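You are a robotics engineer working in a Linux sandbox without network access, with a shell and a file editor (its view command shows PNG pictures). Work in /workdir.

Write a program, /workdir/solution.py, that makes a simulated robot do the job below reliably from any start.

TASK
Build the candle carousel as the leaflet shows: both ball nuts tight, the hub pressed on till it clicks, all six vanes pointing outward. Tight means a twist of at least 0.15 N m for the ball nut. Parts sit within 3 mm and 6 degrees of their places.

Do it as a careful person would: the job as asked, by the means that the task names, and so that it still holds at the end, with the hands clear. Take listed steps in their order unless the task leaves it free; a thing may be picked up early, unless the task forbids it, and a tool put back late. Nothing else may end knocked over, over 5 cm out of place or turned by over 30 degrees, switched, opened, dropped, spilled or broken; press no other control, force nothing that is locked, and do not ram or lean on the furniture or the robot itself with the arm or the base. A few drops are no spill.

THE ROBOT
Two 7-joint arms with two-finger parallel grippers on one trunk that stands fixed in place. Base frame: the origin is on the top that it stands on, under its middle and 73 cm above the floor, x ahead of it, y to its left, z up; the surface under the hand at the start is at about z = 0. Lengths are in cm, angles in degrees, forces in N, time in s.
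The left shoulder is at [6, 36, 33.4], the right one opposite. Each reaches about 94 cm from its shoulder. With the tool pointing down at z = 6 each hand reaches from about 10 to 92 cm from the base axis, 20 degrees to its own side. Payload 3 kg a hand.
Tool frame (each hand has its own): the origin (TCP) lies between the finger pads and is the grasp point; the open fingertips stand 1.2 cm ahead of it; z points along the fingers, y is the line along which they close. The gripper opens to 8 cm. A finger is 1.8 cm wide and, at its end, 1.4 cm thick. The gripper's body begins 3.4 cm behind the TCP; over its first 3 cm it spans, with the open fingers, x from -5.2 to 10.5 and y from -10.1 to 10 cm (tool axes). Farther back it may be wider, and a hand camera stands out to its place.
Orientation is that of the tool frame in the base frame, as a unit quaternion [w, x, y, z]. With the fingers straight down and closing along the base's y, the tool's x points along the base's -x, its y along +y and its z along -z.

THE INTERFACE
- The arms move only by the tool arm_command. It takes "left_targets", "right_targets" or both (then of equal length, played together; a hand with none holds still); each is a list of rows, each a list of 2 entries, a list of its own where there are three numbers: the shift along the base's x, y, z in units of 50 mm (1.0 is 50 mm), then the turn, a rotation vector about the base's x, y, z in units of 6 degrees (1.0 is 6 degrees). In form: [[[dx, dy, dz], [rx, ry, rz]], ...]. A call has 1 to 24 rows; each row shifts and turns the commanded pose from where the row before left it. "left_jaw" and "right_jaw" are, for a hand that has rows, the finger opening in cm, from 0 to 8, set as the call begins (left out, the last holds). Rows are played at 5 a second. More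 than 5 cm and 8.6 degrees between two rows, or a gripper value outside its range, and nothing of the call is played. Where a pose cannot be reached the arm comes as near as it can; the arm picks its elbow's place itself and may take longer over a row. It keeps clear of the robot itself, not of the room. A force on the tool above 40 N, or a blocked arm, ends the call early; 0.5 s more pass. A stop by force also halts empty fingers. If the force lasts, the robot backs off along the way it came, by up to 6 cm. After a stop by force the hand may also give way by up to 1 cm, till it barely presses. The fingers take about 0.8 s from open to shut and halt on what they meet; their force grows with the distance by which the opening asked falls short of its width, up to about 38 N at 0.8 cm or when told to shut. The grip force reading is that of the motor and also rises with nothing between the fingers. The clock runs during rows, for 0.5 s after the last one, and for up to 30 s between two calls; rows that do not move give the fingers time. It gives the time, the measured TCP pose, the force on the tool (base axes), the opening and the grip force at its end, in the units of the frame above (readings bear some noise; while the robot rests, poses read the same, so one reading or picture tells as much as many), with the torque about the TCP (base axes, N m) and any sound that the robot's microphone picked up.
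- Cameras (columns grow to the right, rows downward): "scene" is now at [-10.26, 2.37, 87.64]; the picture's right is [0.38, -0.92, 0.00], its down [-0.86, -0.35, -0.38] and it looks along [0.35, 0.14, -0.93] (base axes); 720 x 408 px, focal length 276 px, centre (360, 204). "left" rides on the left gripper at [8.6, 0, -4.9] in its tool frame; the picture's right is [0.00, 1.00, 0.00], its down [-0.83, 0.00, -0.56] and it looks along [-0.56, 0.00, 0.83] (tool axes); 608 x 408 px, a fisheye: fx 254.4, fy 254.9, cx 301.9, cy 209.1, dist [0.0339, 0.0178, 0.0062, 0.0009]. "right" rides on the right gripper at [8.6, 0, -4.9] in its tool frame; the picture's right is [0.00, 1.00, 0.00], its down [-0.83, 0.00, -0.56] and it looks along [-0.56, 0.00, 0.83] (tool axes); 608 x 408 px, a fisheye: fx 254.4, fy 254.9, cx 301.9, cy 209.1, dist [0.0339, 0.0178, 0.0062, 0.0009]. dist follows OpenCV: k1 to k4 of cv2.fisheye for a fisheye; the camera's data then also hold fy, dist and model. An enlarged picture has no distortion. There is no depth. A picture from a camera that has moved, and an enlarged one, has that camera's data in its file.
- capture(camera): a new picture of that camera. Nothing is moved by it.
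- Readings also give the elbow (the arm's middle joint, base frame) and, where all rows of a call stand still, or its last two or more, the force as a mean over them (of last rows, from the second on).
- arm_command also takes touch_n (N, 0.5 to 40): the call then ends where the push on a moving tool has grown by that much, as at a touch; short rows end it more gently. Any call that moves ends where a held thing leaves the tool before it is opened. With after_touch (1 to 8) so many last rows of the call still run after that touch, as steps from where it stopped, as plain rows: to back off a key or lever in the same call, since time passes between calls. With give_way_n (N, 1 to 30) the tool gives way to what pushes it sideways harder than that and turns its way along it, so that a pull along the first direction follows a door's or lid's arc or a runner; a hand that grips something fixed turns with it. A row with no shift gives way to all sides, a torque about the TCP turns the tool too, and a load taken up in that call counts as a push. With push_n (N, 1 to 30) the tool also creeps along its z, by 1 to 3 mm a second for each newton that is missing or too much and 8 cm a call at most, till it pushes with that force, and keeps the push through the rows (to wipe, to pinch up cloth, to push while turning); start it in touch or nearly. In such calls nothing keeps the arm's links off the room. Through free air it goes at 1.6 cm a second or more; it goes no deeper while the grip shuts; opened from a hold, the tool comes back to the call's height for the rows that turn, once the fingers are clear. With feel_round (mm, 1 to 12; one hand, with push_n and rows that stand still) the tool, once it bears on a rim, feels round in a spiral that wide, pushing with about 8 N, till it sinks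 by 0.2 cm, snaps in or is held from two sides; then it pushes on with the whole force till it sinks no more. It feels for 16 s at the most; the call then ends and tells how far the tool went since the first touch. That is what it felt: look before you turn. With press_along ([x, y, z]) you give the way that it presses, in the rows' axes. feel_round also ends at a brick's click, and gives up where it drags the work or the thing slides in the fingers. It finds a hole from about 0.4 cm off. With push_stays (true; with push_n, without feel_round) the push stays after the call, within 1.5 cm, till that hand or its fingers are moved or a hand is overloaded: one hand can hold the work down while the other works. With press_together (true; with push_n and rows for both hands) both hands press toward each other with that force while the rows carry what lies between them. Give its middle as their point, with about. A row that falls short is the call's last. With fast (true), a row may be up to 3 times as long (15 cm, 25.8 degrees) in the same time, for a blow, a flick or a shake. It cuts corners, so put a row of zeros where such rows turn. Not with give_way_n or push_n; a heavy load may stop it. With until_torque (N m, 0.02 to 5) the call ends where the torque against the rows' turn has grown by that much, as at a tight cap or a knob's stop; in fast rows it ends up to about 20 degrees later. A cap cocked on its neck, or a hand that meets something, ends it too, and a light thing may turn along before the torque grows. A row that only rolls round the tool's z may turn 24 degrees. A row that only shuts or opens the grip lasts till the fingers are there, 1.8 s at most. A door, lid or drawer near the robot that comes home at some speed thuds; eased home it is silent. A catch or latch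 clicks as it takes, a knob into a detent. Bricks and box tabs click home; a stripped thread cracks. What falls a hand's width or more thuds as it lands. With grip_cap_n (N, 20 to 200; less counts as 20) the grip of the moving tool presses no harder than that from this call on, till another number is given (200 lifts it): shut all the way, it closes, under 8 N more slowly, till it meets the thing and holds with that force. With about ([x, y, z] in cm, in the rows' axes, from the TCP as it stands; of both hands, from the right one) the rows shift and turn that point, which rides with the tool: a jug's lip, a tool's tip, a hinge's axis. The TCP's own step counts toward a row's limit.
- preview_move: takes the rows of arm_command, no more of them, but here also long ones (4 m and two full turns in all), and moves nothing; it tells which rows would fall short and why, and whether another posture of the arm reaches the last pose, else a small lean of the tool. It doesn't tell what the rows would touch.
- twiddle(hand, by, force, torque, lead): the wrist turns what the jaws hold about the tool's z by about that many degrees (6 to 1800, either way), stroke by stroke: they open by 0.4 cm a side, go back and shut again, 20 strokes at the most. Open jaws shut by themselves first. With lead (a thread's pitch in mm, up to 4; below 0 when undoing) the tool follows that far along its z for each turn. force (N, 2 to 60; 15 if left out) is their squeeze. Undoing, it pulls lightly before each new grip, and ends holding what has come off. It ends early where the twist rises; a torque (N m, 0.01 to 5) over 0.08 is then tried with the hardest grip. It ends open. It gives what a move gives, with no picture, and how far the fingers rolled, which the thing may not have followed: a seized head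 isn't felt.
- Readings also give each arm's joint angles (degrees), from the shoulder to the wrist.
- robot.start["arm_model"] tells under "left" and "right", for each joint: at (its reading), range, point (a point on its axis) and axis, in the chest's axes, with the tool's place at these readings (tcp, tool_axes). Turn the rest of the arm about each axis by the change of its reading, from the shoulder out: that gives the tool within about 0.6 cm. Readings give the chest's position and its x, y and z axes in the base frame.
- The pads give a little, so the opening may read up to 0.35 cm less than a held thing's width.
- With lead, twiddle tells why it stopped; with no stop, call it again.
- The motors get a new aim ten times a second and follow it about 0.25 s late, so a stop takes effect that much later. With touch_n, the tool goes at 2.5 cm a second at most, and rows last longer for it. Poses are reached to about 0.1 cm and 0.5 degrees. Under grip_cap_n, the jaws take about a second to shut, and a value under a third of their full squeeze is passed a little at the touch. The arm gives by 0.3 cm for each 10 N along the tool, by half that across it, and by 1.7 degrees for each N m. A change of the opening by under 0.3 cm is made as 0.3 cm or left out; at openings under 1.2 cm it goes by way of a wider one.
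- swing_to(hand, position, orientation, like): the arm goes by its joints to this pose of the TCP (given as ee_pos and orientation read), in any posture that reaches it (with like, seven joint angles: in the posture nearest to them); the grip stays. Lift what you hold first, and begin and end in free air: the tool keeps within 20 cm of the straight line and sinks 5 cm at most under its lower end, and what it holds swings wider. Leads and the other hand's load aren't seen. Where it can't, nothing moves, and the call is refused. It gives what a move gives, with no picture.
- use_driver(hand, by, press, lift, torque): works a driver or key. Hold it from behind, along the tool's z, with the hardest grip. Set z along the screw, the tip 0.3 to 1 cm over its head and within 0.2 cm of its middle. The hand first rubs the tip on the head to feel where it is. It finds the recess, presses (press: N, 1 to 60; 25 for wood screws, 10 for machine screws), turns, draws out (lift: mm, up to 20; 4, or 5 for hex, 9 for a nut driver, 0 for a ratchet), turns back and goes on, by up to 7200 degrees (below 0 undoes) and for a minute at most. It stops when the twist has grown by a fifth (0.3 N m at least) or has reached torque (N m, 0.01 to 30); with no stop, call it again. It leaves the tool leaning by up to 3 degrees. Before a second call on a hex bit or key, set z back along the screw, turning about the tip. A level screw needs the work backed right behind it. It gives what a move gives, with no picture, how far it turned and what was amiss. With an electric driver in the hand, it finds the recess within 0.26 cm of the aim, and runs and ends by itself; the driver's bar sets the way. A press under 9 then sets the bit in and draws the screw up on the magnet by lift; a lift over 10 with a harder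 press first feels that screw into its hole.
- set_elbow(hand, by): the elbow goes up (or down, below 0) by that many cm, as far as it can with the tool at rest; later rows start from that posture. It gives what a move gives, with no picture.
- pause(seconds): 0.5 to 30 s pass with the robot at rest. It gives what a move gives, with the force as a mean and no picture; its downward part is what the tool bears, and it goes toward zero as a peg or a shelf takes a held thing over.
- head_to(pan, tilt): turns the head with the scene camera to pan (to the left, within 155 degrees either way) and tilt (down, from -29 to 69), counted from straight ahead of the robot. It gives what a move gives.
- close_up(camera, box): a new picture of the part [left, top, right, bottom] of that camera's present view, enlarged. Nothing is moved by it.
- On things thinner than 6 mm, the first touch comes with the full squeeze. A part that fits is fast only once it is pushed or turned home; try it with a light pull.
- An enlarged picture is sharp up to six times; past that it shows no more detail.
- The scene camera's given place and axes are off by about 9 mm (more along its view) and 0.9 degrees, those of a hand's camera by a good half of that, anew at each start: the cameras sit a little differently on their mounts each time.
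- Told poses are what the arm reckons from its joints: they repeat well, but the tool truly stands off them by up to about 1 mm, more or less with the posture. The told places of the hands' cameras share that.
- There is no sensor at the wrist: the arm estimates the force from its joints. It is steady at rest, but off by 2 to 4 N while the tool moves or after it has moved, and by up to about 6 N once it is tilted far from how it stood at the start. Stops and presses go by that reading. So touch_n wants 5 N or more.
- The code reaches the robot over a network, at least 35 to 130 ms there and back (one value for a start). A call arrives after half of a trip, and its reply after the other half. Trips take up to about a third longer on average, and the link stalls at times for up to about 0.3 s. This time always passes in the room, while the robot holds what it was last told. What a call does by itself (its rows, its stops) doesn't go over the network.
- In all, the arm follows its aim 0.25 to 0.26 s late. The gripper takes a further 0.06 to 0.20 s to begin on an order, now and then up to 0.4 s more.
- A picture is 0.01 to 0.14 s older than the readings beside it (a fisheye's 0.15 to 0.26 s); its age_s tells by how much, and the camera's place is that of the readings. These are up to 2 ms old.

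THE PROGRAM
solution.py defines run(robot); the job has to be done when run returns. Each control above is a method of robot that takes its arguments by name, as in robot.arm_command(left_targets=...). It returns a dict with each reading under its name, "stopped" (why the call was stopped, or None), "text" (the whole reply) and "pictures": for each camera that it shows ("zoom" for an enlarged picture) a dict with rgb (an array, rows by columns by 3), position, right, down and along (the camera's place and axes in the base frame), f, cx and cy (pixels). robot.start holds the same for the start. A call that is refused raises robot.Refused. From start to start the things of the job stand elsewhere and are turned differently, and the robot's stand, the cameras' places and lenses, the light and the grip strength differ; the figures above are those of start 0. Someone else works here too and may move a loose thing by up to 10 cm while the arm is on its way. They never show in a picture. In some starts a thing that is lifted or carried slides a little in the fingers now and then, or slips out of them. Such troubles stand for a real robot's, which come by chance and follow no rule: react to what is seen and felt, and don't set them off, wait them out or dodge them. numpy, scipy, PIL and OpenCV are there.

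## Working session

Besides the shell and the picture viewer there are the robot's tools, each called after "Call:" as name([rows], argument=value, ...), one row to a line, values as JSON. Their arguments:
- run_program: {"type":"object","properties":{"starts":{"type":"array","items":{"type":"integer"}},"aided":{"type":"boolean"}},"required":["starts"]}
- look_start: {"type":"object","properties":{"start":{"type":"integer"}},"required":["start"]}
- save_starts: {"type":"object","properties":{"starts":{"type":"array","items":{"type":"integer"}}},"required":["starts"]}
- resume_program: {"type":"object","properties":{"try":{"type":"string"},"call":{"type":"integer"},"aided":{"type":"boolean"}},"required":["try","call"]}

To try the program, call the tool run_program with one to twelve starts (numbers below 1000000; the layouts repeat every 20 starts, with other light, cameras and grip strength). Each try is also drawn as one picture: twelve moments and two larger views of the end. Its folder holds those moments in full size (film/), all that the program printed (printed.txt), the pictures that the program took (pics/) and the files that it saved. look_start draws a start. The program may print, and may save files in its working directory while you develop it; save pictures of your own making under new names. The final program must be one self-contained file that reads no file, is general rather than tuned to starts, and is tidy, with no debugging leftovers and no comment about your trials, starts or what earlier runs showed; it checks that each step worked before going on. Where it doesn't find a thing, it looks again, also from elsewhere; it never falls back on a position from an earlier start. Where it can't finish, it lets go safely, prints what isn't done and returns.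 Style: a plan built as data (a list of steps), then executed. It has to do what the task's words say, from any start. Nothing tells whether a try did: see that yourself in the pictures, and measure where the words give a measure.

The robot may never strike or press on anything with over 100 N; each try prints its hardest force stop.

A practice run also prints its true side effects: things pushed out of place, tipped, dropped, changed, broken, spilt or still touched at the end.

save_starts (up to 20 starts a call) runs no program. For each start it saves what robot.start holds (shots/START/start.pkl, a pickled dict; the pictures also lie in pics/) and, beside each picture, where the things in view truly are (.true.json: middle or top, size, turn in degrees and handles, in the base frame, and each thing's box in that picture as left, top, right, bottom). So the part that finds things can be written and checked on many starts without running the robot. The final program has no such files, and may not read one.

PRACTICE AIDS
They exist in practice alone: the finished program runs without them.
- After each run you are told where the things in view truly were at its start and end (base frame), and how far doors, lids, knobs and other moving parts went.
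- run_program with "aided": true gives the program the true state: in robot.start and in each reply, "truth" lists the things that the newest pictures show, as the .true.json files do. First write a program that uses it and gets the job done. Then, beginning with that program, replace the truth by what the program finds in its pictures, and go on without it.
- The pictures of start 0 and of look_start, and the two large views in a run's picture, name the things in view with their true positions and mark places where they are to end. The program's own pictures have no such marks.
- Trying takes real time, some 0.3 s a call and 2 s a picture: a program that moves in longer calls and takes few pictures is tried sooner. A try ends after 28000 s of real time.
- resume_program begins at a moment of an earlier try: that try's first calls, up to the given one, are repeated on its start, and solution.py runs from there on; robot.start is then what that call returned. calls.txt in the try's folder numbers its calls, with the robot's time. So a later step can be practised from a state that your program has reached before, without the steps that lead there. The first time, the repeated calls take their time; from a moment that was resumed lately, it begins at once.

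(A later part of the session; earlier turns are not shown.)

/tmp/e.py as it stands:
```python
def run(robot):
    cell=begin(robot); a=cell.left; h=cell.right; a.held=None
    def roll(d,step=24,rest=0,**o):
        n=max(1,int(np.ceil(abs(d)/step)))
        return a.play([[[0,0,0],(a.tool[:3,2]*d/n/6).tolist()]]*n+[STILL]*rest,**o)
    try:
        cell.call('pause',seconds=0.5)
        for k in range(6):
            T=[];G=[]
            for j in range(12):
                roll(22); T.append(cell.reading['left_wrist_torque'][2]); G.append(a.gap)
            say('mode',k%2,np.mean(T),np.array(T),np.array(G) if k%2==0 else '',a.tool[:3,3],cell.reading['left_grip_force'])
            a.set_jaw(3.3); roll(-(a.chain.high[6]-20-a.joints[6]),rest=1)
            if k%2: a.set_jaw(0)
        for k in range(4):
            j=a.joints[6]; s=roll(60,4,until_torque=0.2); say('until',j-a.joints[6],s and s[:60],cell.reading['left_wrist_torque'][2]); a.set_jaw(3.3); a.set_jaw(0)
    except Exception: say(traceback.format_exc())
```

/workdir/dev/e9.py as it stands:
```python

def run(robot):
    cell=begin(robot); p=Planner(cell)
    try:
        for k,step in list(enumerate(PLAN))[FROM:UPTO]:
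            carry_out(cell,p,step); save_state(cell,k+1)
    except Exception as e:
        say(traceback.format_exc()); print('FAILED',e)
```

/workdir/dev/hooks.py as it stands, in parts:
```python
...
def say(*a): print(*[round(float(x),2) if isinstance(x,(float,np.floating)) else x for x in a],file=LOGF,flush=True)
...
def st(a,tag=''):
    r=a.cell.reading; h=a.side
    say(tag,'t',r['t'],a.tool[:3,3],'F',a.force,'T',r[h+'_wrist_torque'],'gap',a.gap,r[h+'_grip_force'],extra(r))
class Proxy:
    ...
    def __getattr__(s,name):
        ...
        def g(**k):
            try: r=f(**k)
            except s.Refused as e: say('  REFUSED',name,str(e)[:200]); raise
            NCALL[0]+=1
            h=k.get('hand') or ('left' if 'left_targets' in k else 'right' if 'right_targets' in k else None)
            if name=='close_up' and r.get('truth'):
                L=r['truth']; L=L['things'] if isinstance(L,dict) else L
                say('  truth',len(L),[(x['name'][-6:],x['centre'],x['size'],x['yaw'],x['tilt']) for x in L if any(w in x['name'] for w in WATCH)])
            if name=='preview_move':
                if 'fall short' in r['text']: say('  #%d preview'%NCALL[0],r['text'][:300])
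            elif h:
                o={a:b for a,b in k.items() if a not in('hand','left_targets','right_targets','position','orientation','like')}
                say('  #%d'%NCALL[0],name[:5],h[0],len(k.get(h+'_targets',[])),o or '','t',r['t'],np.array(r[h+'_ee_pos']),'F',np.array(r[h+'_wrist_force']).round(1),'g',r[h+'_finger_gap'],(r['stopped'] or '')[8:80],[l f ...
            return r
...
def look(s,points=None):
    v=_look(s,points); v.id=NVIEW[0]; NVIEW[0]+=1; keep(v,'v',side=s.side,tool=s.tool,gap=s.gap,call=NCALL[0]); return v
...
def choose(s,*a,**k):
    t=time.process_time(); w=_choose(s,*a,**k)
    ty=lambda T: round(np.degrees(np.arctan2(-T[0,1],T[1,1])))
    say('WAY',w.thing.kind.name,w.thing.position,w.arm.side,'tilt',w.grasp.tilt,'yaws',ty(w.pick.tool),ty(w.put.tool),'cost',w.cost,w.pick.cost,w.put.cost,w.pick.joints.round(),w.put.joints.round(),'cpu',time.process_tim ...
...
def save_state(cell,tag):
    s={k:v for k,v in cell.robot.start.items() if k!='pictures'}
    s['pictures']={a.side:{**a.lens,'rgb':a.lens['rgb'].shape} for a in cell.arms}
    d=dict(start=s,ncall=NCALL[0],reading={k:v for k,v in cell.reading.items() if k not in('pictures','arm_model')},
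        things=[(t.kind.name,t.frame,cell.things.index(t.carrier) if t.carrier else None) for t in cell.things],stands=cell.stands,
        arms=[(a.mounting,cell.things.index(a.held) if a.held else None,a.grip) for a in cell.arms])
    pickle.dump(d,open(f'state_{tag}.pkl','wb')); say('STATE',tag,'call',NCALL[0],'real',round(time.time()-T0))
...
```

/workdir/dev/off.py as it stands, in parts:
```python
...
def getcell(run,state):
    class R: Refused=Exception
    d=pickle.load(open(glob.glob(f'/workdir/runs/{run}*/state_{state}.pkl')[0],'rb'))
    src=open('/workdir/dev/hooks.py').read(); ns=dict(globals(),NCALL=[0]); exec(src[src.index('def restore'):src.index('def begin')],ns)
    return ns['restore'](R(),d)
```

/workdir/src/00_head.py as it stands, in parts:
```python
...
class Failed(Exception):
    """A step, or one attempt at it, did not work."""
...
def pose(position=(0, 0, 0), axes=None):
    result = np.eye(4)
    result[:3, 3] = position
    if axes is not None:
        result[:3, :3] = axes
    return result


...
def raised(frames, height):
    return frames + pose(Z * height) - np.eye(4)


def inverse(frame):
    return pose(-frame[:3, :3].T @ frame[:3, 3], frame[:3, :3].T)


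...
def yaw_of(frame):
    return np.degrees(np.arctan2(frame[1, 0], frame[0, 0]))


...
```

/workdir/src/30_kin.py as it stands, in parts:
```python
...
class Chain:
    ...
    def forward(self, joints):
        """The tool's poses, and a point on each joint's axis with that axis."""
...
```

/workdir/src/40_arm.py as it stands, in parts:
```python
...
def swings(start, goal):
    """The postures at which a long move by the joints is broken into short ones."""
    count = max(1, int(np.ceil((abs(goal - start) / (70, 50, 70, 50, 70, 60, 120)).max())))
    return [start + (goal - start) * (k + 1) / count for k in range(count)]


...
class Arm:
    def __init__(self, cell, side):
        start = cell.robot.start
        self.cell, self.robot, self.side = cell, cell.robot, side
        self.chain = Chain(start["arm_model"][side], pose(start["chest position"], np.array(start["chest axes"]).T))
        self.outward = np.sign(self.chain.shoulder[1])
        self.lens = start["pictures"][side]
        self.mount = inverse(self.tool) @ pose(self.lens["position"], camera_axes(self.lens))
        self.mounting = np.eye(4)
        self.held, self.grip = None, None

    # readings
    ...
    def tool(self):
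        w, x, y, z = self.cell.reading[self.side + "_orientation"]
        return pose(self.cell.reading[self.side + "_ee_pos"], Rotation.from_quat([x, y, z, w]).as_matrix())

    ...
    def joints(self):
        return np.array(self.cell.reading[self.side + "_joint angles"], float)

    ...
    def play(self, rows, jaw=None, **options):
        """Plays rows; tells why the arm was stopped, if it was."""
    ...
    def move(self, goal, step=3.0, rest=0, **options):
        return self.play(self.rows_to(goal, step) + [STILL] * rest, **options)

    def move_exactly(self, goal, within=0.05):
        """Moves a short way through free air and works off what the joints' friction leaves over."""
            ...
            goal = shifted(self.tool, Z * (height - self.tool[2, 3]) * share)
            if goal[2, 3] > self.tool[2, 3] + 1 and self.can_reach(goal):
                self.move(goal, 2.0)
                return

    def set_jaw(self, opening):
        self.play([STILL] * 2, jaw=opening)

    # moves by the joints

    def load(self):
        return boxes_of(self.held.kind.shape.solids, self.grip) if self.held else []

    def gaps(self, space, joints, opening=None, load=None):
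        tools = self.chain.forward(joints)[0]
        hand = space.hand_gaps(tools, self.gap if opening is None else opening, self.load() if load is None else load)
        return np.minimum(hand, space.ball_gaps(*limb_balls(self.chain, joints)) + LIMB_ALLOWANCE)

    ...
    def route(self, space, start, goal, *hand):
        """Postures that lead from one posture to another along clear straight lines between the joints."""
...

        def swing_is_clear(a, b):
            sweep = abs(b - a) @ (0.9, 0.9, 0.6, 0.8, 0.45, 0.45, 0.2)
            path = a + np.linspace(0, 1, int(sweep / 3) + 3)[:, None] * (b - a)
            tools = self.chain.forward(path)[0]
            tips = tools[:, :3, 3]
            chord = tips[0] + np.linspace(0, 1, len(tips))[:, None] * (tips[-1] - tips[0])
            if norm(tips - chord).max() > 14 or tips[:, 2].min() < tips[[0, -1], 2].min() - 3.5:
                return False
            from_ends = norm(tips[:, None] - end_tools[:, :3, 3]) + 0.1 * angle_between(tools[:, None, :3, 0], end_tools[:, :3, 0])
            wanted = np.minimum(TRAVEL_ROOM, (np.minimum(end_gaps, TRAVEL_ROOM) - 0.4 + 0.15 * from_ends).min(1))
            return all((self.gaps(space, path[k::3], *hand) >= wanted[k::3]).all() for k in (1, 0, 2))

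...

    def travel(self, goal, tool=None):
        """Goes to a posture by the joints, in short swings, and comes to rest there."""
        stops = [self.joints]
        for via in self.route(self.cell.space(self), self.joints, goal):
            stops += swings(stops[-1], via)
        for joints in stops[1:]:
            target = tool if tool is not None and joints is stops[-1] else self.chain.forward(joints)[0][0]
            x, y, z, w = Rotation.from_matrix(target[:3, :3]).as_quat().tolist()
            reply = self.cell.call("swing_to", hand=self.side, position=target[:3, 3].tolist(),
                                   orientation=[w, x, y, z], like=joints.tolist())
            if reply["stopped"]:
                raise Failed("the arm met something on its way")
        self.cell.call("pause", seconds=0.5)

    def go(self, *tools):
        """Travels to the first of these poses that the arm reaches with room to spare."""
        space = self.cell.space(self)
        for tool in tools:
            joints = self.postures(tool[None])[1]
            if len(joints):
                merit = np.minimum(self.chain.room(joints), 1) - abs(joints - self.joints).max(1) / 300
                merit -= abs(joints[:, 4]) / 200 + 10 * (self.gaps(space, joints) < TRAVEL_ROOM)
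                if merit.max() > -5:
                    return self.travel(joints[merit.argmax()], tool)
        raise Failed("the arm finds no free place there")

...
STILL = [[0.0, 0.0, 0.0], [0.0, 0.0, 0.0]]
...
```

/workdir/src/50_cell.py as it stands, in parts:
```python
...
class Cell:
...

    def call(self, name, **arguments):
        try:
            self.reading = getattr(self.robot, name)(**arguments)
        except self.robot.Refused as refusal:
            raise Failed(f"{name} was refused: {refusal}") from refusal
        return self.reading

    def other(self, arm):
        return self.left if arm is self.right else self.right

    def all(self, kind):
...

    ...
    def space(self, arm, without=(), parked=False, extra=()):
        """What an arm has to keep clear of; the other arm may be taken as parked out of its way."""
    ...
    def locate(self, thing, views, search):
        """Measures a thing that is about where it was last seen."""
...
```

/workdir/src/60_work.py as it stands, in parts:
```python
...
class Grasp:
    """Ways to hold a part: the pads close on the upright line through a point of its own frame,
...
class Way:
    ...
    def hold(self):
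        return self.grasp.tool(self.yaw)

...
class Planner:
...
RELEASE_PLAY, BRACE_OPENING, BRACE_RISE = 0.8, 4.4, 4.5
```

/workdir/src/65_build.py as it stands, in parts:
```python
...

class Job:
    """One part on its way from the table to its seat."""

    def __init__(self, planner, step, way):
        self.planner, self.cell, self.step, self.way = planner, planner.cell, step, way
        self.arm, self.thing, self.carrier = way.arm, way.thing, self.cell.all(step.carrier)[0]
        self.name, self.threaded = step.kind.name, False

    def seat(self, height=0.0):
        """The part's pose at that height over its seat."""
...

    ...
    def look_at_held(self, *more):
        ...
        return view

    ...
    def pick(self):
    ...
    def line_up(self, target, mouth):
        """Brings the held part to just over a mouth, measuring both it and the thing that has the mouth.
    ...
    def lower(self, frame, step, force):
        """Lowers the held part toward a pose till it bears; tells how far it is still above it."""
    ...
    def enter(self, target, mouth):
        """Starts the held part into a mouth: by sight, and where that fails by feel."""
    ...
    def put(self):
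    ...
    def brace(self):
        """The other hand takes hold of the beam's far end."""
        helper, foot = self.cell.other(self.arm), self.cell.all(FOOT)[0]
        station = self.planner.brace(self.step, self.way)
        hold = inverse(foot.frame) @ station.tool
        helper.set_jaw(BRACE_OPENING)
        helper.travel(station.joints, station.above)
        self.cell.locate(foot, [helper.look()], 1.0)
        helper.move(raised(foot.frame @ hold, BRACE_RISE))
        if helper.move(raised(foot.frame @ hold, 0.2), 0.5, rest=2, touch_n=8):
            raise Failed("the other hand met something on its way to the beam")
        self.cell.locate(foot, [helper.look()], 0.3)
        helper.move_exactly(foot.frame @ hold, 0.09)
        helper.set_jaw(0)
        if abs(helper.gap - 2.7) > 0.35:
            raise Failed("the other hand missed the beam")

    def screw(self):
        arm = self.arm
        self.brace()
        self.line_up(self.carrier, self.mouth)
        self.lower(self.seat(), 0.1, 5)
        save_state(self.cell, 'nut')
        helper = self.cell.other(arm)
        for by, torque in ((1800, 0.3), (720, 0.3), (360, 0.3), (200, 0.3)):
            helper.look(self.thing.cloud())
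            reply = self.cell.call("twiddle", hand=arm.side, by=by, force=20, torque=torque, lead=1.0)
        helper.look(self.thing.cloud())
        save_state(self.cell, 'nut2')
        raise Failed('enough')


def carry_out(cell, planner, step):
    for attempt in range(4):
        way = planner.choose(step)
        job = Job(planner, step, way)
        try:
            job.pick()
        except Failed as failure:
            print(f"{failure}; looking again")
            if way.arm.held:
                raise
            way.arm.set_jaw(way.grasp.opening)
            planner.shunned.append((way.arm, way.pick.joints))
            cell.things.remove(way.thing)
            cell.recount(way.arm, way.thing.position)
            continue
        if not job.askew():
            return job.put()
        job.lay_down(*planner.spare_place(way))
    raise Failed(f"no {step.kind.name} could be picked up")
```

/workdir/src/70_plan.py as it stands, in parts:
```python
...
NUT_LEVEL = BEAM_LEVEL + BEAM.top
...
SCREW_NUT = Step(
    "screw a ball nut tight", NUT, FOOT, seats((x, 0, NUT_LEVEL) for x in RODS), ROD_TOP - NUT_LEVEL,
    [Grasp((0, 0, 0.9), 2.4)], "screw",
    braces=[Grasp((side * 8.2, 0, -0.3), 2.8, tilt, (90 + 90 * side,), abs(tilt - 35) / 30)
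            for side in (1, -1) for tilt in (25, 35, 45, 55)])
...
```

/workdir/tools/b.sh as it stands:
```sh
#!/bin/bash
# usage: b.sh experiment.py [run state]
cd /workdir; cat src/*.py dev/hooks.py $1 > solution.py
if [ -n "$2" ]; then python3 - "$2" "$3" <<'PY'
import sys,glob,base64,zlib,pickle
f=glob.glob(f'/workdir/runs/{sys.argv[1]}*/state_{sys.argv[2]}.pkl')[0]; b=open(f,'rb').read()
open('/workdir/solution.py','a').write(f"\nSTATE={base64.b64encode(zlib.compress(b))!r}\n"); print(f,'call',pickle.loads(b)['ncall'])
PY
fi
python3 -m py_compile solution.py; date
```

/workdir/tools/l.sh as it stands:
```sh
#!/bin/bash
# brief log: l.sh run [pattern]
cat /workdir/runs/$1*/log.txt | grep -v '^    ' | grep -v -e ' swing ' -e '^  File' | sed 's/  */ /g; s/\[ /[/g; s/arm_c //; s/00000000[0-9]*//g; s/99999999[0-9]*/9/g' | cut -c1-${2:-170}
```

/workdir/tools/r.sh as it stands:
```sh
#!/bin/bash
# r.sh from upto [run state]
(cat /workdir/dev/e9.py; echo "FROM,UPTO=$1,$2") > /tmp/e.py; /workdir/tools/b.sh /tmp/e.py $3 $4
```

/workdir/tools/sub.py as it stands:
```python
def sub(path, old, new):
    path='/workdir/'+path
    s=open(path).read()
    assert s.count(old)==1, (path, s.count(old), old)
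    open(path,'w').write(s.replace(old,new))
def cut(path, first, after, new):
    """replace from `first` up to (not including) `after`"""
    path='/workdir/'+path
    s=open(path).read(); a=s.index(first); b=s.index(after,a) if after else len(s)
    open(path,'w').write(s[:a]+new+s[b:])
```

```bash
cd /workdir; tools/l.sh 027 260 | grep -v '^ #'
```

```text
mode 0 0.19 [0.02 0.19 0.05 0.24 -0.04 0.48 0.07 0.38 0.22 0.38 0.02 0.27] [2.38 2.46 2.42 2.44 2.44 2.41 2.45 2.42 2.46 2.41 2.46 2.39] [32.47 13.36 15.64] 34.6
mode 1 0.08 [0.04 0.06 -0.02 -0.03 0.14 0.08 0.13 0.28 0.24 0.05 0.06 -0.09] [32.44 13.38 15.53] 0.0
mode 0 0.2 [0.06 0.33 0.17 0.22 0.12 0.36 0.13 0.25 0.16 0.16 0.25 0.15] [2.45 2.44 2.45 2.41 2.46 2.39 2.46 2.39 2.48 2.39 2.49 2.38] [32.46 13.32 15.63] 34.9
mode 1 -0.01 [0.04 -0.04 -0.01 -0.08 0.04 0.09 -0.04 -0.05 -0.09 0. 0.05 -0.06] [32.44 13.41 15.54] 0.1
mode 0 0.13 [0.07 0.23 0.06 0.3 -0.07 0.13 0.25 0.22 0.07 0.05 0.09 0.14] [2.46 2.39 2.46 2.39 2.48 2.37 2.48 2.37 2.48 2.37 2.49 2.37] [32.48 13.29 15.64] 34.8
mode 1 0.02 [-0.07 0.12 0.12 0.08 0.09 -0.02 -0.08 0. -0.03 0.01 0.1 -0.05] [32.46 13.4 15.55] 0.1
until 2.3 stopped in row 3 (left hand): the torque grew by the amount 0.02
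until 0.9 stopped in row 2 (left hand): the torque grew by the amount 0.06
until 0.8 stopped in row 2 (left hand): the torque grew by the amount 0.08
until 0.6 stopped in row 2 (left hand): the torque grew by the amount 0.19
```

```bash
cd /workdir && python3 - <<'EOF'
import sys; sys.path.insert(0,'/workdir/tools')
from sub import *
sub('src/40_arm.py','''    # moves by the joints
''','''    def roll(self, angle, step=24.0, **options):
        """Turns the hand about its own axis; clockwise, as seen from behind, is positive."""
        count = max(1, int(np.ceil(abs(angle) / step)))
        return self.play([[[0.0, 0.0, 0.0], (self.tool[:3, 2] * angle / count / 6).tolist()]] * count + [STILL], **options)

    def roll_range(self):
        """How far the hand can roll from here: (anticlockwise, clockwise)."""
        ends = np.array([self.chain.low[6] + 20, self.chain.high[6] - 20]) - self.joints[6]
        return np.sort(ends * np.sign(self.chain.axes[6] @ self.chain.tool[:3, 2]))

    # moves by the joints
''')
sub('src/65_build.py','''        """The other hand takes hold of the beam's far end."""''','''        """The other hand forks the beam's far end, so that the carousel can't turn along with a nut."""''')
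cut('src/65_build.py','''            raise Failed("the other hand missed the beam")''','\n\ndef carry_out','''            raise Failed("the other hand missed the beam")
        helper.set_jaw(helper.gap + 0.35)
        return helper

    def regrip(self, wind_back=0.0, lowest=None):
        arm = self.arm
        arm.set_jaw(self.way.grasp.width + RELEASE_PLAY)
        if wind_back:
            arm.roll(wind_back)
            arm.move(pose(lowest, arm.tool[:3, :3]), rest=1)
        arm.set_jaw(0)
        if abs(arm.gap - self.way.grasp.width) > 0.35:
            raise Failed(f"the fingers lost the {self.name}")

    def is_tight(self):
        """The twist has to rise above the mark, and then again at once from each fresh grip."""
        for angle in (60, 6, 6):
            if not self.arm.roll(angle, 4, until_torque=TIGHT):
                return False
            self.regrip()
        return True

    def screw(self):
        arm, helper = self.arm, self.brace()
        self.enter(self.carrier, self.mouth)
        self.lower(self.seat(), 0.1, 5)
        start, turns = arm.tool[:3, 3], 0.0
        lowest = max(self.seat()[2, 3], NUT_LEVEL) + self.way.hold[2, 3]
        while turns < 5 or not self.is_tight():
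            if turns > 11:
                raise Failed(f"the {self.name} does not get tight")
            stroke = max(arm.roll_range()[1], 1)
            arm.move(raised(arm.tool, -PITCH))
            arm.roll(stroke)
            turns += stroke / 360
            self.regrip(arm.roll_range()[0], np.r_[start[:2], max(start[2] - turns * PITCH + 0.05, lowest)])
        arm.roll(90, 12)
        self.thing.frame = self.seat()
        helper.set_jaw(BRACE_OPENING)
        helper.move(raised(helper.tool, BRACE_RISE), 1.5, rest=2)

    def press(self):
        save_state(self.cell, 'hub')
        self.line_up(self.carrier, self.mouth)
        for force in (6, 12, 18, 24):
            self.lower(self.seat(-0.5), 0.1, force)
            st(self.arm)
            self.look_at_held()
''')
sub('src/65_build.py','class Job:','''PITCH, TIGHT = 0.1, 0.2


class Job:''')
sub('src/70_plan.py','Grasp((0, 0, 0.9), 2.4)','Grasp((0, 0, 1.0), 2.4)')
EOF
tools/r.sh 10 14 021 10
```

```text
/workdir/runs/021_start3/state_10.pkl call 372
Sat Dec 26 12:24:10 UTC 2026
```

Call:
resume_program(try="021_start3", call=372)

```text
start 3: the program ran to its end; ended at 727 s after 105 calls; force stops 0; side effects: carousel nut is still touched; carousel beam is still touched; picture: runs/028_start3/film.png
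truly, at the start (base frame, cm): carousel foot middle [31.6, 5.5, 7.4], turned -97.0 degrees; tall tealight middle [21.9, -10.1, 1.0], turned -84.0 degrees; tall tealight middle [15.1, -13.7, 1.0], turned -111.0 degrees; tall tealight middle [17.4, -22.4, 1.0], turned -119.0 degrees; tall tealight middle [22.1, -30.4, 1.0], turned -79.0 degrees; turntable with spindle middle [42.5, -13.0, 9.3], turned -90.0 degrees; turned tree middle [39.0, -22.7, 3.5], turned -90.0 degrees; turned pillar middle [33.6, -10.8, 5.3], turned -100.0 degrees; turned tree middle [39.0, -28.3, 3.5], turned -90.0 degrees; turned pillar middle [28.9, -15.9, 5.3], turned -77.0 degrees; cross beam middle [42.0, 30.3, 0.5], turned -82.0 degrees; wooden vane middle [24.5, 39.9, 1.9], turned -90.0 degrees; wooden vane middle [29.7, 39.9, 1.9], turned -90.0 degrees; wooden vane middle [34.9, 39.9, 1.9], turned -90.0 degrees; wooden vane middle [24.5, 25.9, 1.9], turned -90.0 degrees; wooden vane middle [29.7, 25.9, 1.9], turned -90.0 degrees
truly, at the end (base frame, cm): carousel foot middle [33.0, 6.8, 7.4], turned -104.0 degrees; tall tealight middle [40.1, 9.6, 2.2], turned -84.0 degrees; tall tealight middle [38.0, 1.1, 2.2], turned 23.0 degrees; tall tealight middle [25.9, 4.1, 2.2], turned -146.0 degrees; tall tealight middle [22.1, -30.4, 1.0], turned -79.0 degrees; turntable with spindle middle [33.0, 6.9, 9.5], turned -104.0 degrees; turned tree middle [30.2, 7.5, 5.7], turned 119.0 degrees; turned pillar middle [31.1, -0.8, 7.3], turned -114.0 degrees; turned tree middle [35.8, 6.1, 5.7], turned -47.0 degrees; turned pillar middle [34.9, 14.4, 7.2], turned -104.0 degrees; cross beam middle [33.0, 6.8, 13.0], turned 76.0 degrees; wooden vane middle [24.5, 39.9, 1.9], turned -90.0 degrees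; wooden vane middle [29.7, 39.9, 1.9], turned -90.0 degrees; wooden vane middle [34.9, 39.9, 1.9], turned -90.0 degrees; wooden vane middle [24.5, 25.9, 1.9], turned -90.0 degrees; wooden vane middle [29.7, 25.9, 1.9], turned -90.0 degrees
FAILED the fingers lost the ball nut
```

```bash
cd /workdir; tools/l.sh 028 200 | grep -v -e 'left_jaw' -e 'right_jaw' | grep -e WAY -e STATE -e until -e touch -e fit -e ailed -e ound -e Err -e '^ t' | cut -c1-150
```

```text
WAY ball nut [29.04 -22.89 -0.06] left tilt 0.0 yaws -90 -96 cost 0.24 0.0 0.05 [69. 38. 0. 108. 0. 34. -21.] [41. -20. 0. 164. 0. 35. -55.] cpu 1.3
 fit ball nut [0] m 0.82 [28.93 -22.77 0.05] d [-0.11 0.11 0.12] [-0. 0. 0.] lean 0.02
 #380 l 9 {'touch_n': 8} t 568.3 [28.95 -22.72 2.48] F [0.6 0.2 0.9] g 3.91 
 fit ball nut [1, 0] m 0.64 [28.97 -22.72 0.01] d [0.04 0.05 -0.05] [0. -0. 0.] lean 0.01
 fit ball nut [2] m 0.6 [28.94 -22.72 3.5 ] d [0. 0.02 0.01] [0.2 0. 0. ] lean 0.22
 fit ball nut [2] m 0.61 [28.94 -22.98 3.36] d [-0. -0.24 -0.12] [1.5 0.1 -0. ] lean 1.56
 fit foot [3] m 0.85 [31.63 5.47 -0.03] d [0.07 0.13 0.1 ] [0.1 -0. 0.1] lean 0.12
 #398 r 11 {'touch_n': 8} t 594.4 [30.62 -2.81 13.84] F [-1.3 -1.5 2.2] g 4.4 
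 fit foot [4] m 0.83 [31.63 5.46 -0.02] d [0.01 -0.01 0.01] [-0. -0.1 -0.1] lean 0.15
 fit ball nut [5] m 0.64 [32.4 13.09 16.57] d [-0. -0.02 -0.01] [0. -0.1 0. ] lean 0.33
 fit ball nut [5] m 0.79 [32.38 12.92 16.47] d [-0.01 -0.18 -0.11] [2.6 -0.3 0. ] lean 2.97
 fit foot [5] m 0.85 [31.58 5.41 -0.09] d [-0.04 -0.06 -0.07] [-0.1 0.1 0. ] lean 0.05
 fit ball nut [6] m 0.57 [32.39 13.16 15.11] d [-0.01 -0.03 -0.01] [-0.1 0.1 -0. ] lean 0.18
 fit ball nut [6] m 0.57 [32.38 13.11 15.09] d [-0.01 -0.07 -0.03] [-1.2 0.3 -0. ] lean 1.27
 fit foot [6, 5] m 0.85 [31.59 5.39 -0.09] d [0.01 -0.01 0. ] [0. 0. 0.1] lean 0.09
 #411 l 8 {'touch_n': 7} t 608.9 [32.45 13.46 16.36] F [0.3 0.2 0. ] g 2.48 
 #412 l 7 {'touch_n': 5} t 610.1 [32.4 13.47 16.27] F [0.4 0.9 0.2] g 2.48 in row 3 (left hand): the force on the tool changed by as much as was as 
 #461 l 16 {'until_torque': 0.2} t 699.9 [32.35 13.46 15.76] F [0.6 0.9 1.3] g 2.37 
 #468 l 16 {'until_torque': 0.2} t 713.6 [32.4 13.6 15.71] F [-1.3 -0.1 -0.4] g 2.37 in row 12 (left hand): the torque grew by the amount asked; the c
 #471 l 3 {'until_torque': 0.2} t 717.7 [32.41 13.65 15.68] F [3. -0.7 -0.8] g 2.39 
<run_path>.Failed: the fingers lost the ball nut
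```

```bash
cd /workdir && tools/l.sh 028 130 | sed -n '/#404/,$p' | grep -v fit | awk 'NR<16 || NR>52'; python3 -c "
from PIL import Image
import glob
fs=sorted(glob.glob('/workdir/runs/028_start3/film/*')); print(fs[-4:])
im=Image.open('/workdir/runs/028_start3/film.png'); im.crop((0,600,1280,1000)).save('/tmp/a.png')"
```

```text
['/workdir/runs/028_start3/film/08_694s.png', '/workdir/runs/028_start3/film/09_694s.png', '/workdir/runs/028_start3/film/10_727s.png', '/workdir/runs/028_start3/film/11_727s.png']
```

View /tmp/a.png

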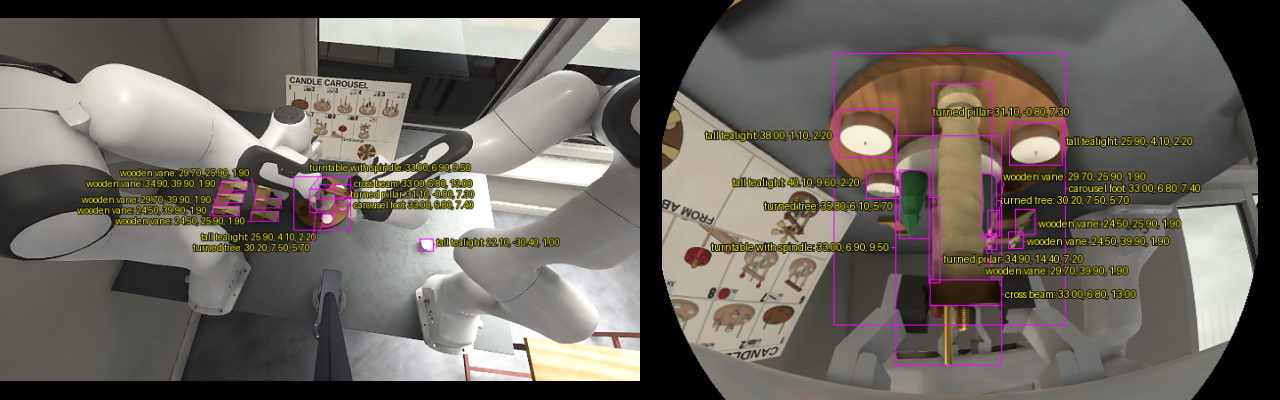

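```bash
cd /workdir && tools/l.sh 028 130 | grep '^ #' | awk 'NR>20' | awk 'NR<8 || NR>40'
```

```text
 #413 l 1 t 611.0 [32.4 13.47 16.27] F [-0.2 1.6 3.1] g 2.48 
 #414 l 7 t 613.0 [32.43 13.4 16.22] F [1.1 -1.2 -0.6] g 2.46 
 #415 l 2 {'left_jaw': 3.2} t 614.3 [32.41 13.52 16.2 ] F [1.2 -0.6 -0.2] g 3.16 
 #416 l 13 t 617.5 [32.45 13.49 16.18] F [-0.6 -0.2 -0.5] g 3.16 
 #417 l 2 t 618.6 [32.35 13.45 16.26] F [0.1 -0.1 -0.3] g 3.16 
 #418 l 2 {'left_jaw': 0.0} t 619.8 [32.35 13.46 16.25] F [0.2 0. -0.3] g 2.41 
 #419 l 1 t 620.6 [32.39 13.46 16.25] F [-0.9 0.6 2. ] g 2.41 
 #453 l 2 t 683.7 [32.43 13.48 15.88] F [-0.2 0.1 0.2] g 3.16 
 #454 l 2 {'left_jaw': 0.0} t 685.1 [32.42 13.49 15.87] F [-1.3 0.8 1.1] g 2.37 
 #455 l 1 t 686.0 [32.42 13.49 15.87] F [-0.9 -0.1 2.3] g 2.37 
 #456 l 13 t 689.2 [32.39 13.45 15.78] F [0.1 2.4 0.3] g 2.37 
 #457 l 2 {'left_jaw': 3.2} t 690.4 [32.39 13.45 15.77] F [-0.9 0.2 -0.2] g 3.16 
 #458 l 13 t 693.6 [32.43 13.48 15.76] F [0.4 -0.5 -0.2] g 3.16 
 #459 l 2 t 694.7 [32.42 13.48 15.75] F [0.5 -0.5 -0.2] g 3.16 
 #460 l 2 {'left_jaw': 0.0} t 696.1 [32.34 13.46 15.77] F [-1.3 0. 1.1] g 2.37 
 #461 l 16 {'until_torque': 0.2} t 699.9 [32.35 13.46 15.76] F [0.6 0.9 1.3] g 2.37 
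 #462 l 1 t 700.7 [32.35 13.46 15.76] F [-0.4 0.5 3. ] g 2.37 
 #463 l 10 t 703.3 [32.39 13.49 15.69] F [2. 0. 0.4] g 2.44 
 #464 l 2 {'left_jaw': 3.2} t 704.5 [32.39 13.49 15.69] F [0.9 -0.2 -0.2] g 3.23 
 #465 l 13 t 707.8 [32.39 13.39 15.63] F [1.2 -0.4 -0.5] g 3.23 
 #466 l 2 t 708.8 [32.38 13.49 15.7 ] F [1.1 -0.3 -0.6] g 3.23 
 #467 l 2 {'left_jaw': 0.0} t 710.0 [32.39 13.48 15.72] F [2.8 -1.6 -0.8] g 2.39 
 #468 l 16 {'until_torque': 0.2} t 713.6 [32.4 13.6 15.71] F [-1.3 -0.1 -0.4] g 2.37 in row 12 (left hand): the torque grew by the
 #469 l 2 {'left_jaw': 3.2} t 714.9 [32.41 13.59 15.71] F [-0.1 -0.7 0. ] g 3.16 
 #470 l 2 {'left_jaw': 0.0} t 716.1 [32.41 13.6 15.71] F [0.8 -1. -0.1] g 2.37 
 #471 l 3 {'until_torque': 0.2} t 717.7 [32.41 13.65 15.68] F [3. -0.7 -0.8] g 2.39 
 #472 l 1 t 718.5 [32.4 13.59 15.68] F [1.3 -2. -0.7] g 2.41 
 #473 l 11 t 719.9 [32.39 13.62 15.6 ] F [1. 2.7 0.9] g 0.0 in row 5 (left hand): the held thing left the tool; the commanded pose
 #474 l 2 {'left_jaw': 3.2} t 721.3 [32.4 13.63 15.59] F [0.5 0. -0.1] g 3.21 
 #475 l 8 t 724.0 [32.28 13.51 15.63] F [-3.2 -5. 0.3] g 3.21 
 #476 l 2 t 725.1 [32.33 13.52 15.63] F [-5.9 -5.2 0.6] g 3.16 
 #477 l 2 {'left_jaw': 0.0} t 726.5 [32.44 13.45 15.63] F [-4. -6.5 -0.3] g 0.0 
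```

```bash
cd /workdir && python3 - <<'EOF'
import sys; sys.path.insert(0,'/workdir/tools')
from sub import *
cut('src/65_build.py','''        self.cell.locate(foot, [helper.look()], 0.3)
        helper.move_exactly''','    def press(self):','''        self.cell.locate(foot, [helper.look()], 0.3)
        helper.move_exactly(foot.frame @ hold, 0.09)
        helper.set_jaw(BEAM_WIDTH + 0.6)
        return helper

    def regrip(self, wind_back_to=None):
        arm = self.arm
        arm.set_jaw(self.way.grasp.width + RELEASE_PLAY)
        if wind_back_to is not None:
            if arm.roll(arm.roll_range()[0], touch_n=None) or arm.move(pose(wind_back_to, arm.tool[:3, :3]), rest=1):
                raise Failed("the hand met something")
        arm.set_jaw(0)
        if abs(arm.gap - self.way.grasp.width) > 0.35:
            raise Failed(f"the fingers lost the {self.name}")

    def screw(self):
        """Runs the nut down stroke by stroke, the carousel free to centre itself under the hand. Then, with the
        carousel held fast, turns on till the twist has risen at once from three fresh grips in a row."""
        arm, helper = self.arm, self.brace()
        self.enter(self.carrier, self.mouth)
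        self.lower(self.seat(), 0.1, 5)
        start, turns, stalls = arm.tool[:3, 3], 0.0, 0
        lowest = max(self.seat()[2, 3], NUT_LEVEL) + self.way.hold[2, 3]
        while stalls < 3:
            if turns > 9:
                raise Failed(f"the {self.name} does not get tight")
            if turns > FREE_TURNS and helper.gap > BEAM_WIDTH + 0.3:
                helper.set_jaw(0)
                if abs(helper.gap - BEAM_WIDTH) > 0.35:
                    raise Failed("the other hand missed the beam")
            if not stalls:
                arm.move(raised(arm.tool, -PITCH))
            yaw, stroke = yaw_of(arm.tool), arm.roll_range()[1]
            stopped = arm.roll(stroke, 12, until_torque=TIGHT) if turns > FREE_TURNS else arm.roll(stroke)
            gained = (yaw - yaw_of(arm.tool) + 20) % 360 - 20
            turns += gained / 360
            stalls = stalls * (gained < 25) + 1 if stopped else 0
            self.regrip(np.r_[start[:2], max(start[2] - turns * PITCH + 0.05, lowest)] if arm.roll_range()[1] < 70 else None)
        arm.roll(55, 5)
        self.thing.frame = self.seat()
        arm.set_jaw(self.way.grasp.width + RELEASE_PLAY)
        helper.set_jaw(BRACE_OPENING)
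        helper.move(raised(helper.tool, BRACE_RISE), 1.5, rest=2)

''')
sub('src/65_build.py','arm.roll_range()[0], touch_n=None)','arm.roll_range()[0])')
sub('src/65_build.py','PITCH, TIGHT = 0.1, 0.2','PITCH, FREE_TURNS, TIGHT, BEAM_WIDTH = 0.1, 4.0, 0.22, 2.74')
EOF
tools/r.sh 10 14 021 10
```

```text
/workdir/runs/021_start3/state_10.pkl call 372
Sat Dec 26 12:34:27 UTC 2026
```

Call:
resume_program(try="021_start3", call=372)

```text
start 3: the program ran to its end; ended at 765 s after 133 calls; force stops 0; side effects: carousel nut is still touched; picture: runs/029_start3/film.png
truly, at the start (base frame, cm): carousel foot middle [31.6, 5.5, 7.4], turned -97.0 degrees; tall tealight middle [21.9, -10.1, 1.0], turned -84.0 degrees; tall tealight middle [15.1, -13.7, 1.0], turned -111.0 degrees; tall tealight middle [17.4, -22.4, 1.0], turned -119.0 degrees; tall tealight middle [22.1, -30.4, 1.0], turned -79.0 degrees; turntable with spindle middle [42.5, -13.0, 9.3], turned -90.0 degrees; turned tree middle [39.0, -22.7, 3.5], turned -90.0 degrees; turned pillar middle [33.6, -10.8, 5.3], turned -100.0 degrees; turned tree middle [39.0, -28.3, 3.5], turned -90.0 degrees; turned pillar middle [28.9, -15.9, 5.3], turned -77.0 degrees; cross beam middle [42.0, 30.3, 0.5], turned -82.0 degrees; wooden vane middle [24.5, 39.9, 1.9], turned -90.0 degrees; wooden vane middle [29.7, 39.9, 1.9], turned -90.0 degrees; wooden vane middle [34.9, 39.9, 1.9], turned -90.0 degrees; wooden vane middle [24.5, 25.9, 1.9], turned -90.0 degrees; wooden vane middle [29.7, 25.9, 1.9], turned -90.0 degrees
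truly, at the end (base frame, cm): carousel foot middle [31.7, 5.6, 7.4], turned -96.0 degrees; tall tealight middle [38.4, 9.2, 2.2], turned -75.0 degrees; tall tealight middle [37.5, 0.6, 2.2], turned 32.0 degrees; tall tealight middle [25.1, 1.9, 2.2], turned -140.0 degrees; tall tealight middle [22.1, -30.4, 1.0], turned -79.0 degrees; turntable with spindle middle [31.7, 5.6, 9.5], turned -100.0 degrees; turned tree middle [28.9, 6.1, 5.7], turned 125.0 degrees; turned pillar middle [30.8, -2.2, 7.3], turned -106.0 degrees; turned tree middle [34.6, 5.1, 5.7], turned -40.0 degrees; turned pillar middle [32.6, 13.4, 7.2], turned -97.0 degrees; cross beam middle [31.7, 5.6, 13.0], turned 83.0 degrees; wooden vane middle [24.5, 39.9, 1.9], turned -90.0 degrees; wooden vane middle [29.7, 39.9, 1.9], turned -90.0 degrees; wooden vane middle [34.9, 39.9, 1.9], turned -90.0 degrees; wooden vane middle [24.5, 25.9, 1.9], turned -90.0 degrees; wooden vane middle [29.7, 25.9, 1.9], turned -90.0 degrees
FAILED swing_to was refused: it found no way there; nothing moved
```

```bash
cd /workdir; tools/l.sh 029 200 | grep -v -e 'left_jaw' -e 'right_jaw' | grep -e WAY -e STATE -e until -e ailed -e ound -e Err -e '^ t' -e ' 12 t' | cut -c1-130; tools/l.sh 029 150 | tail -22
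```

```text
WAY ball nut [29.04 -22.89 -0.06] left tilt 0.0 yaws -90 -96 cost 0.24 0.0 0.05 [69. 38. 0. 108. 0. 34. -21.] [41. -20. 0. 164. 0.
 #449 l 24 {'until_torque': 0.22} t 678.8 [32.35 13.47 15.8 ] F [0.7 0.4 -1.2] g 2.37 
 #455 l 24 {'until_torque': 0.22} t 693.6 [32.37 13.45 15.77] F [1.7 -1.3 -0.9] g 2.37 in row 23 (left hand): the torque grew by t
 #457 l 12 t 697.9 [32.34 13.44 15.8 ] F [1. 0.2 -0.7] g 3.16 
 #460 l 24 {'until_torque': 0.22} t 701.4 [32.46 13.47 15.76] F [0.4 0.6 0.2] g 2.45 in row 4 (left hand): the torque grew by the 
 #463 l 22 {'until_torque': 0.22} t 705.5 [32.47 13.44 15.74] F [-0.2 0. 0.4] g 2.45 in row 4 (left hand): the torque grew by the 
 #466 l 19 {'until_torque': 0.22} t 712.4 [32.5 13.41 15.71] F [0.9 -0.7 -0.5] g 2.42 in row 18 (left hand): the torque grew by th
 #468 l 12 t 716.6 [32.51 13.47 15.69] F [0.9 -0.3 -0.5] g 3.21 
 #471 l 24 {'until_torque': 0.22} t 720.9 [32.41 13.39 15.73] F [-0.5 -1.7 1.4] g 2.37 in row 4 (left hand): the torque grew by th
 #474 l 21 {'until_torque': 0.22} t 724.2 [32.45 13.38 15.73] F [0.3 -1.7 -0.3] g 2.37 in row 2 (left hand): the torque grew by th
 #477 l 21 {'until_torque': 0.22} t 727.8 [32.45 13.37 15.73] F [-0.4 -1.2 1.2] g 2.37 in row 2 (left hand): the torque grew by th
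 #480 l 12 t 733.5 [32.54 13.38 15.74] F [0.4 3.1 1. ] g 2.37 
STATE 11 call 486 real 789
WAY ball nut [33.35 -29.68 -0.09] right tilt 0.0 yaws 0 84 cost 2.16 1.26 0.0 [-6. 20. 27. 147. 150. -18. -132.] [54. -8. -1. 152.
 REFUSED swing_to it found no way there; nothing moved
Refused: it found no way there; nothing moved
<run_path>.Failed: swing_to was refused: it found no way there; nothing moved
WAY ball nut [33.35 -29.68 -0.09] right tilt 0.0 yaws 0 84 cost 2.16 1.26 0.0 [-6. 20. 27. 147. 150. -18. -132.] [54. -8. -1. 152. 0. 36. -31.] cpu 0.
 #489 r 2 {'right_jaw': 3.8} t 746.0 [30.66 -2.87 18.17] F [-0.3 -0.4 0.8] g 3.75 
 fit ball nut [8] m 0.83 [33.11 -29.72 0.09] d [-0.24 -0.04 0.18] [0. -0. 0.] lean 0.03
 #496 r 1 t 754.3 [33.05 -29.7 5.83] F [-0.6 0.2 -1.8] g 3.75 
 #497 r 9 {'touch_n': 8} t 756.8 [33.13 -29.75 2.5 ] F [-2.9 2.9 0.2] g 3.75 
 fit ball nut [9, 8] m 0.69 [33.05 -29.67 0.08] d [-0.06 0.04 -0.01] [-0. 0. -0.] lean 0.01
 #499 r 3 t 758.2 [33.03 -29.67 2.2 ] F [-1.2 0.4 -0.8] g 3.75 
 #500 r 3 t 759.4 [33.03 -29.66 2.3 ] F [-0.9 0.1 -0.6] g 3.75 
 #501 r 3 t 760.6 [33.04 -29.65 2.29] F [-0.6 -0.1 0.3] g 3.75 
 #502 r 2 {'right_jaw': 0.0} t 762.0 [33.03 -29.64 2.29] F [-0.4 -0.1 0.3] g 2.46 
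 #503 r 5 t 763.7 [33.05 -29.71 5.8 ] F [-1.3 0. -0.6] g 2.46 
 fit ball nut [10] m 0.57 [33.03 -29.73 3.59] d [-0.04 -0.02 0. ] [-0. 0.2 0. ] lean 0.19
 fit ball nut [10] m 0.44 [33.37 -29.68 3.41] d [0.3 0.04 -0.17] [-0.3 -4.3 -0. ] lean 4.28
 REFUSED swing_to it found no way there; nothing moved
Traceback (most recent call last):
Refused: it found no way there; nothing moved

The above exception was the direct cause of the following exception:

Traceback (most recent call last):
<run_path>.Failed: swing_to was refused: it found no way there; nothing moved
```

```bash
cd /workdir && grep -n -e swing -e REFUSED runs/029_start3/log.txt | tail -12 | cut -c1-150; cat > /tmp/p.py <<'EOF'
exec(open('/workdir/dev/off.py').read())
cell=getcell('029','11'); p=Planner(cell); print(cell.right.joints,cell.left.joints); w=p.choose(SCREW_NUT)
a=w.arm; print(w.pick.joints,w.put.joints)
L=cell.left; L.__class__
j=np.array([-5,-38.7,0,123.8,0,94.7,-5.]); j[0]=5
cell.reading['left_joint angles']=j; T=L.chain.forward(j)[0][0]; cell.reading['left_ee_pos']=T[:3,3]; x,y,z,ww=Rotation.from_matrix(T[:3,:3]).as_quat(); cell.reading['left_orientation']=[ww,x,y,z]
a.held=w.thing; a.grip=inverse(w.hold); cell.reading['right_finger_gap']=2.46
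st=[w.pick.joints]
for via in a.route(cell.space(a),w.pick.joints,w.put.joints): st+=swings(st[-1],via); print('via',via)
for s in st:
    T=a.chain.forward(s)[0][0]; print(s,T[:3,3],T[:3,2])
EOF
python3 /tmp/p.py
```

```text
16:  #388 swing l 0  t 578.4 [32.35 13.1  18.76] F [ 0.7 -0.3  0.1] g 2.48  
18:  #391 swing r 0  t 583.5 [ 39.02 -39.06  73.59] F [-1.2  0.1 -1. ] g 4.4  
19:  #392 swing r 0  t 585.4 [ 56.78 -16.79  44.47] F [-1.7 -1.5  0.6] g 4.4  
20:  #393 swing r 0  t 587.3 [46.98 -2.25 22.21] F [-0.8  0.5  1.2] g 4.4  
21:  #394 swing r 0  t 589.1 [30.67 -2.91 18.09] F [ 0.3  2.  -0.4] g 4.4  
119:  #487 swing l 0  t 743.7 [38.97 38.97 54.01] F [-0.4 -0.2 -0.9] g 3.16  
121:  #490 swing r 0  t 748.4 [ 38.   -22.13  10.72] F [-1.5  1.   1.2] g 3.75  
122:  #491 swing r 0  t 750.5 [ 33.98 -30.28  12.1 ] F [-1.9 -0.3 -0.6] g 3.75  
123:  #492 swing r 0  t 752.1 [ 33.4  -29.65   5.61] F [-0.3  0.6  0.6] g 3.75  
135:  REFUSED swing_to it found no way there; nothing moved
163:    reply = self.cell.call("swing_to", hand=self.side, position=target[:3, 3].tolist(),
167:<run_path>.Failed: swing_to was refused: it found no way there; nothing moved
[-56.6  27.9 110.7 166.3  45.2  -9.9 -80.8] [ 29.8 -21.7  11.8 164.9  10.4  35.5 -10.4]
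[  -6.39   19.52   27.2   146.96  150.03  -17.79 -131.78] [ 54.18  -7.83  -0.67 152.05   0.    35.79 -30.65]
via [ 54.16 -15.97  -0.65 148.78  -0.12  47.19 -30.54]
via [ 54.18  -7.83  -0.67 152.05   0.    35.79 -30.65]
[  -6.39   19.52   27.2   146.96  150.03  -17.79 -131.78] [ 33.35 -29.68   5.65] [-0.  0. -1.]
[ 13.79   7.69  17.91 147.57  99.98   3.87 -98.03] [ 46.7  -18.52  12.36] [ 0.32  0.32 -0.89]
[ 33.98  -4.14   8.63 148.18  49.93  25.53 -64.29] [40.8  -3.17 20.67] [ 0.01  0.44 -0.9 ]
[ 54.16 -15.97  -0.65 148.78  -0.12  47.19 -30.54] [30.82 -2.38 25.3 ] [-0.  0. -1.]
[ 54.18  -7.83  -0.67 152.05   0.    35.79 -30.65] [30.82 -2.38 18.8 ] [-0.  0. -1.]
```

```bash
cd /workdir && python3 - <<'EOF'
import sys; sys.path.insert(0,'/workdir/tools')
from sub import *
sub('src/65_build.py','stalls = stalls * (gained < 25) + 1 if stopped else 0','stalls = stalls + 1 if stopped and gained < 40 else max(stalls - 1, 0)')
sub('src/65_build.py','till the twist has risen at once from three fresh grips in a row','till the twist keeps rising at once from each fresh grip')
sub('src/65_build.py','''            if not stalls:
                arm.move(raised(arm.tool, -PITCH))
            yaw, stroke = yaw_of(arm.tool), arm.roll_range()[1]
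            stopped = arm.roll(stroke, 12, until_torque=TIGHT) if turns > FREE_TURNS else arm.roll(stroke)
''','''            yaw, stroke = yaw_of(arm.tool), arm.roll_range()[1]
            if turns > FREE_TURNS:
                stopped = arm.roll(stroke, 6 if stalls else 12, until_torque=TIGHT)
            else:
                stopped = arm.move(raised(arm.tool, -PITCH)) or arm.roll(stroke)
''')
sub('src/40_arm.py','''        def swing_is_clear(a, b):
''','''        def swing_is_clear(a, b):
            if any(abs(np.array([a, b]) - swing).max() < 18 for swing in self.refused):
                return False
''')
sub('src/40_arm.py','''        self.held, self.grip = None, None
''','''        self.held, self.grip, self.refused = None, None, []
''')
cut('src/40_arm.py','    def travel(self','    def go(self','''    def swing(self, joints, tool):
        """One move by the joints; tells whether the robot took it."""
        x, y, z, w = Rotation.from_matrix(tool[:3, :3]).as_quat().tolist()
        try:
            reply = self.cell.call("swing_to", hand=self.side, position=tool[:3, 3].tolist(),
                                   orientation=[w, x, y, z], like=joints.tolist())
        except self.robot.Refused:
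            self.refused.append(np.array([self.joints, joints]))
            return False
        if reply["stopped"]:
            raise Failed(f"the {self.side} arm was stopped on its way: {reply['stopped']}")
        return True

    def travel(self, goal, tool):
        """Goes to a posture by the joints, in short swings, and comes to rest there."""
        for _ in range(6):
            stops = [self.joints]
            for via in self.route(self.cell.space(self), self.joints, goal):
                stops += swings(stops[-1], via)
            tools = [*self.chain.forward(stops)[0][:-1], tool]
            if all(self.swing(*stop) for stop in zip(stops[1:], tools[1:])):
                return self.cell.call("pause", seconds=0.5)
        raise Failed(f"the {self.side} arm takes none of the ways there")

''')
cut('src/50_cell.py','    def call(self','    def other(self','''    def call(self, name, **arguments):
        self.reading = getattr(self.robot, name)(**arguments)
        return self.reading

''')
sub('dev/hooks.py',"say('  REFUSED',name,str(e)[:200]); raise","say('  REFUSED',name,str(e)[:200],np.round(k.get('like',[])),LAST[0] and LAST[0].get(k.get('hand','left')+'_joint angles')); raise")
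sub('dev/hooks.py',"            NCALL[0]+=1\n","            NCALL[0]+=1\n            if 'left_joint angles' in r: LAST[0]=r\n")
sub('dev/hooks.py',"WATCH=(","LAST=[None]\nWATCH=(")
EOF
tools/r.sh 11 14 029 11
```

```text
/workdir/runs/029_start3/state_11.pkl call 486
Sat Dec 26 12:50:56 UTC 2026
```

Call:
resume_program(try="029_start3", call=486)

```text
start 3: the program ran to its end; ended at 773 s after 27 calls; force stops 0; side effects: carousel nut is still touched; picture: runs/030_start3/film.png
truly, at the start (base frame, cm): carousel foot middle [31.6, 5.5, 7.4], turned -97.0 degrees; tall tealight middle [21.9, -10.1, 1.0], turned -84.0 degrees; tall tealight middle [15.1, -13.7, 1.0], turned -111.0 degrees; tall tealight middle [17.4, -22.4, 1.0], turned -119.0 degrees; tall tealight middle [22.1, -30.4, 1.0], turned -79.0 degrees; turntable with spindle middle [42.5, -13.0, 9.3], turned -90.0 degrees; turned tree middle [39.0, -22.7, 3.5], turned -90.0 degrees; turned pillar middle [33.6, -10.8, 5.3], turned -100.0 degrees; turned tree middle [39.0, -28.3, 3.5], turned -90.0 degrees; turned pillar middle [28.9, -15.9, 5.3], turned -77.0 degrees; cross beam middle [42.0, 30.3, 0.5], turned -82.0 degrees; wooden vane middle [24.5, 39.9, 1.9], turned -90.0 degrees; wooden vane middle [29.7, 39.9, 1.9], turned -90.0 degrees; wooden vane middle [34.9, 39.9, 1.9], turned -90.0 degrees; wooden vane middle [24.5, 25.9, 1.9], turned -90.0 degrees; wooden vane middle [29.7, 25.9, 1.9], turned -90.0 degrees
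truly, at the end (base frame, cm): carousel foot middle [31.7, 5.6, 7.4], turned -96.0 degrees; tall tealight middle [38.4, 9.2, 2.2], turned -75.0 degrees; tall tealight middle [37.5, 0.6, 2.2], turned 32.0 degrees; tall tealight middle [25.1, 1.9, 2.2], turned -140.0 degrees; tall tealight middle [22.1, -30.4, 1.0], turned -79.0 degrees; turntable with spindle middle [31.7, 5.6, 9.5], turned -100.0 degrees; turned tree middle [28.9, 6.1, 5.7], turned 125.0 degrees; turned pillar middle [30.8, -2.2, 7.3], turned -106.0 degrees; turned tree middle [34.6, 5.1, 5.7], turned -40.0 degrees; turned pillar middle [32.6, 13.4, 7.2], turned -97.0 degrees; cross beam middle [31.7, 5.6, 13.0], turned 83.0 degrees; wooden vane middle [24.5, 39.9, 1.9], turned -90.0 degrees; wooden vane middle [29.7, 39.9, 1.9], turned -90.0 degrees; wooden vane middle [34.9, 39.9, 1.9], turned -90.0 degrees; wooden vane middle [24.5, 25.9, 1.9], turned -90.0 degrees; wooden vane middle [29.7, 25.9, 1.9], turned -90.0 degrees
FAILED the right arm takes none of the ways there
```

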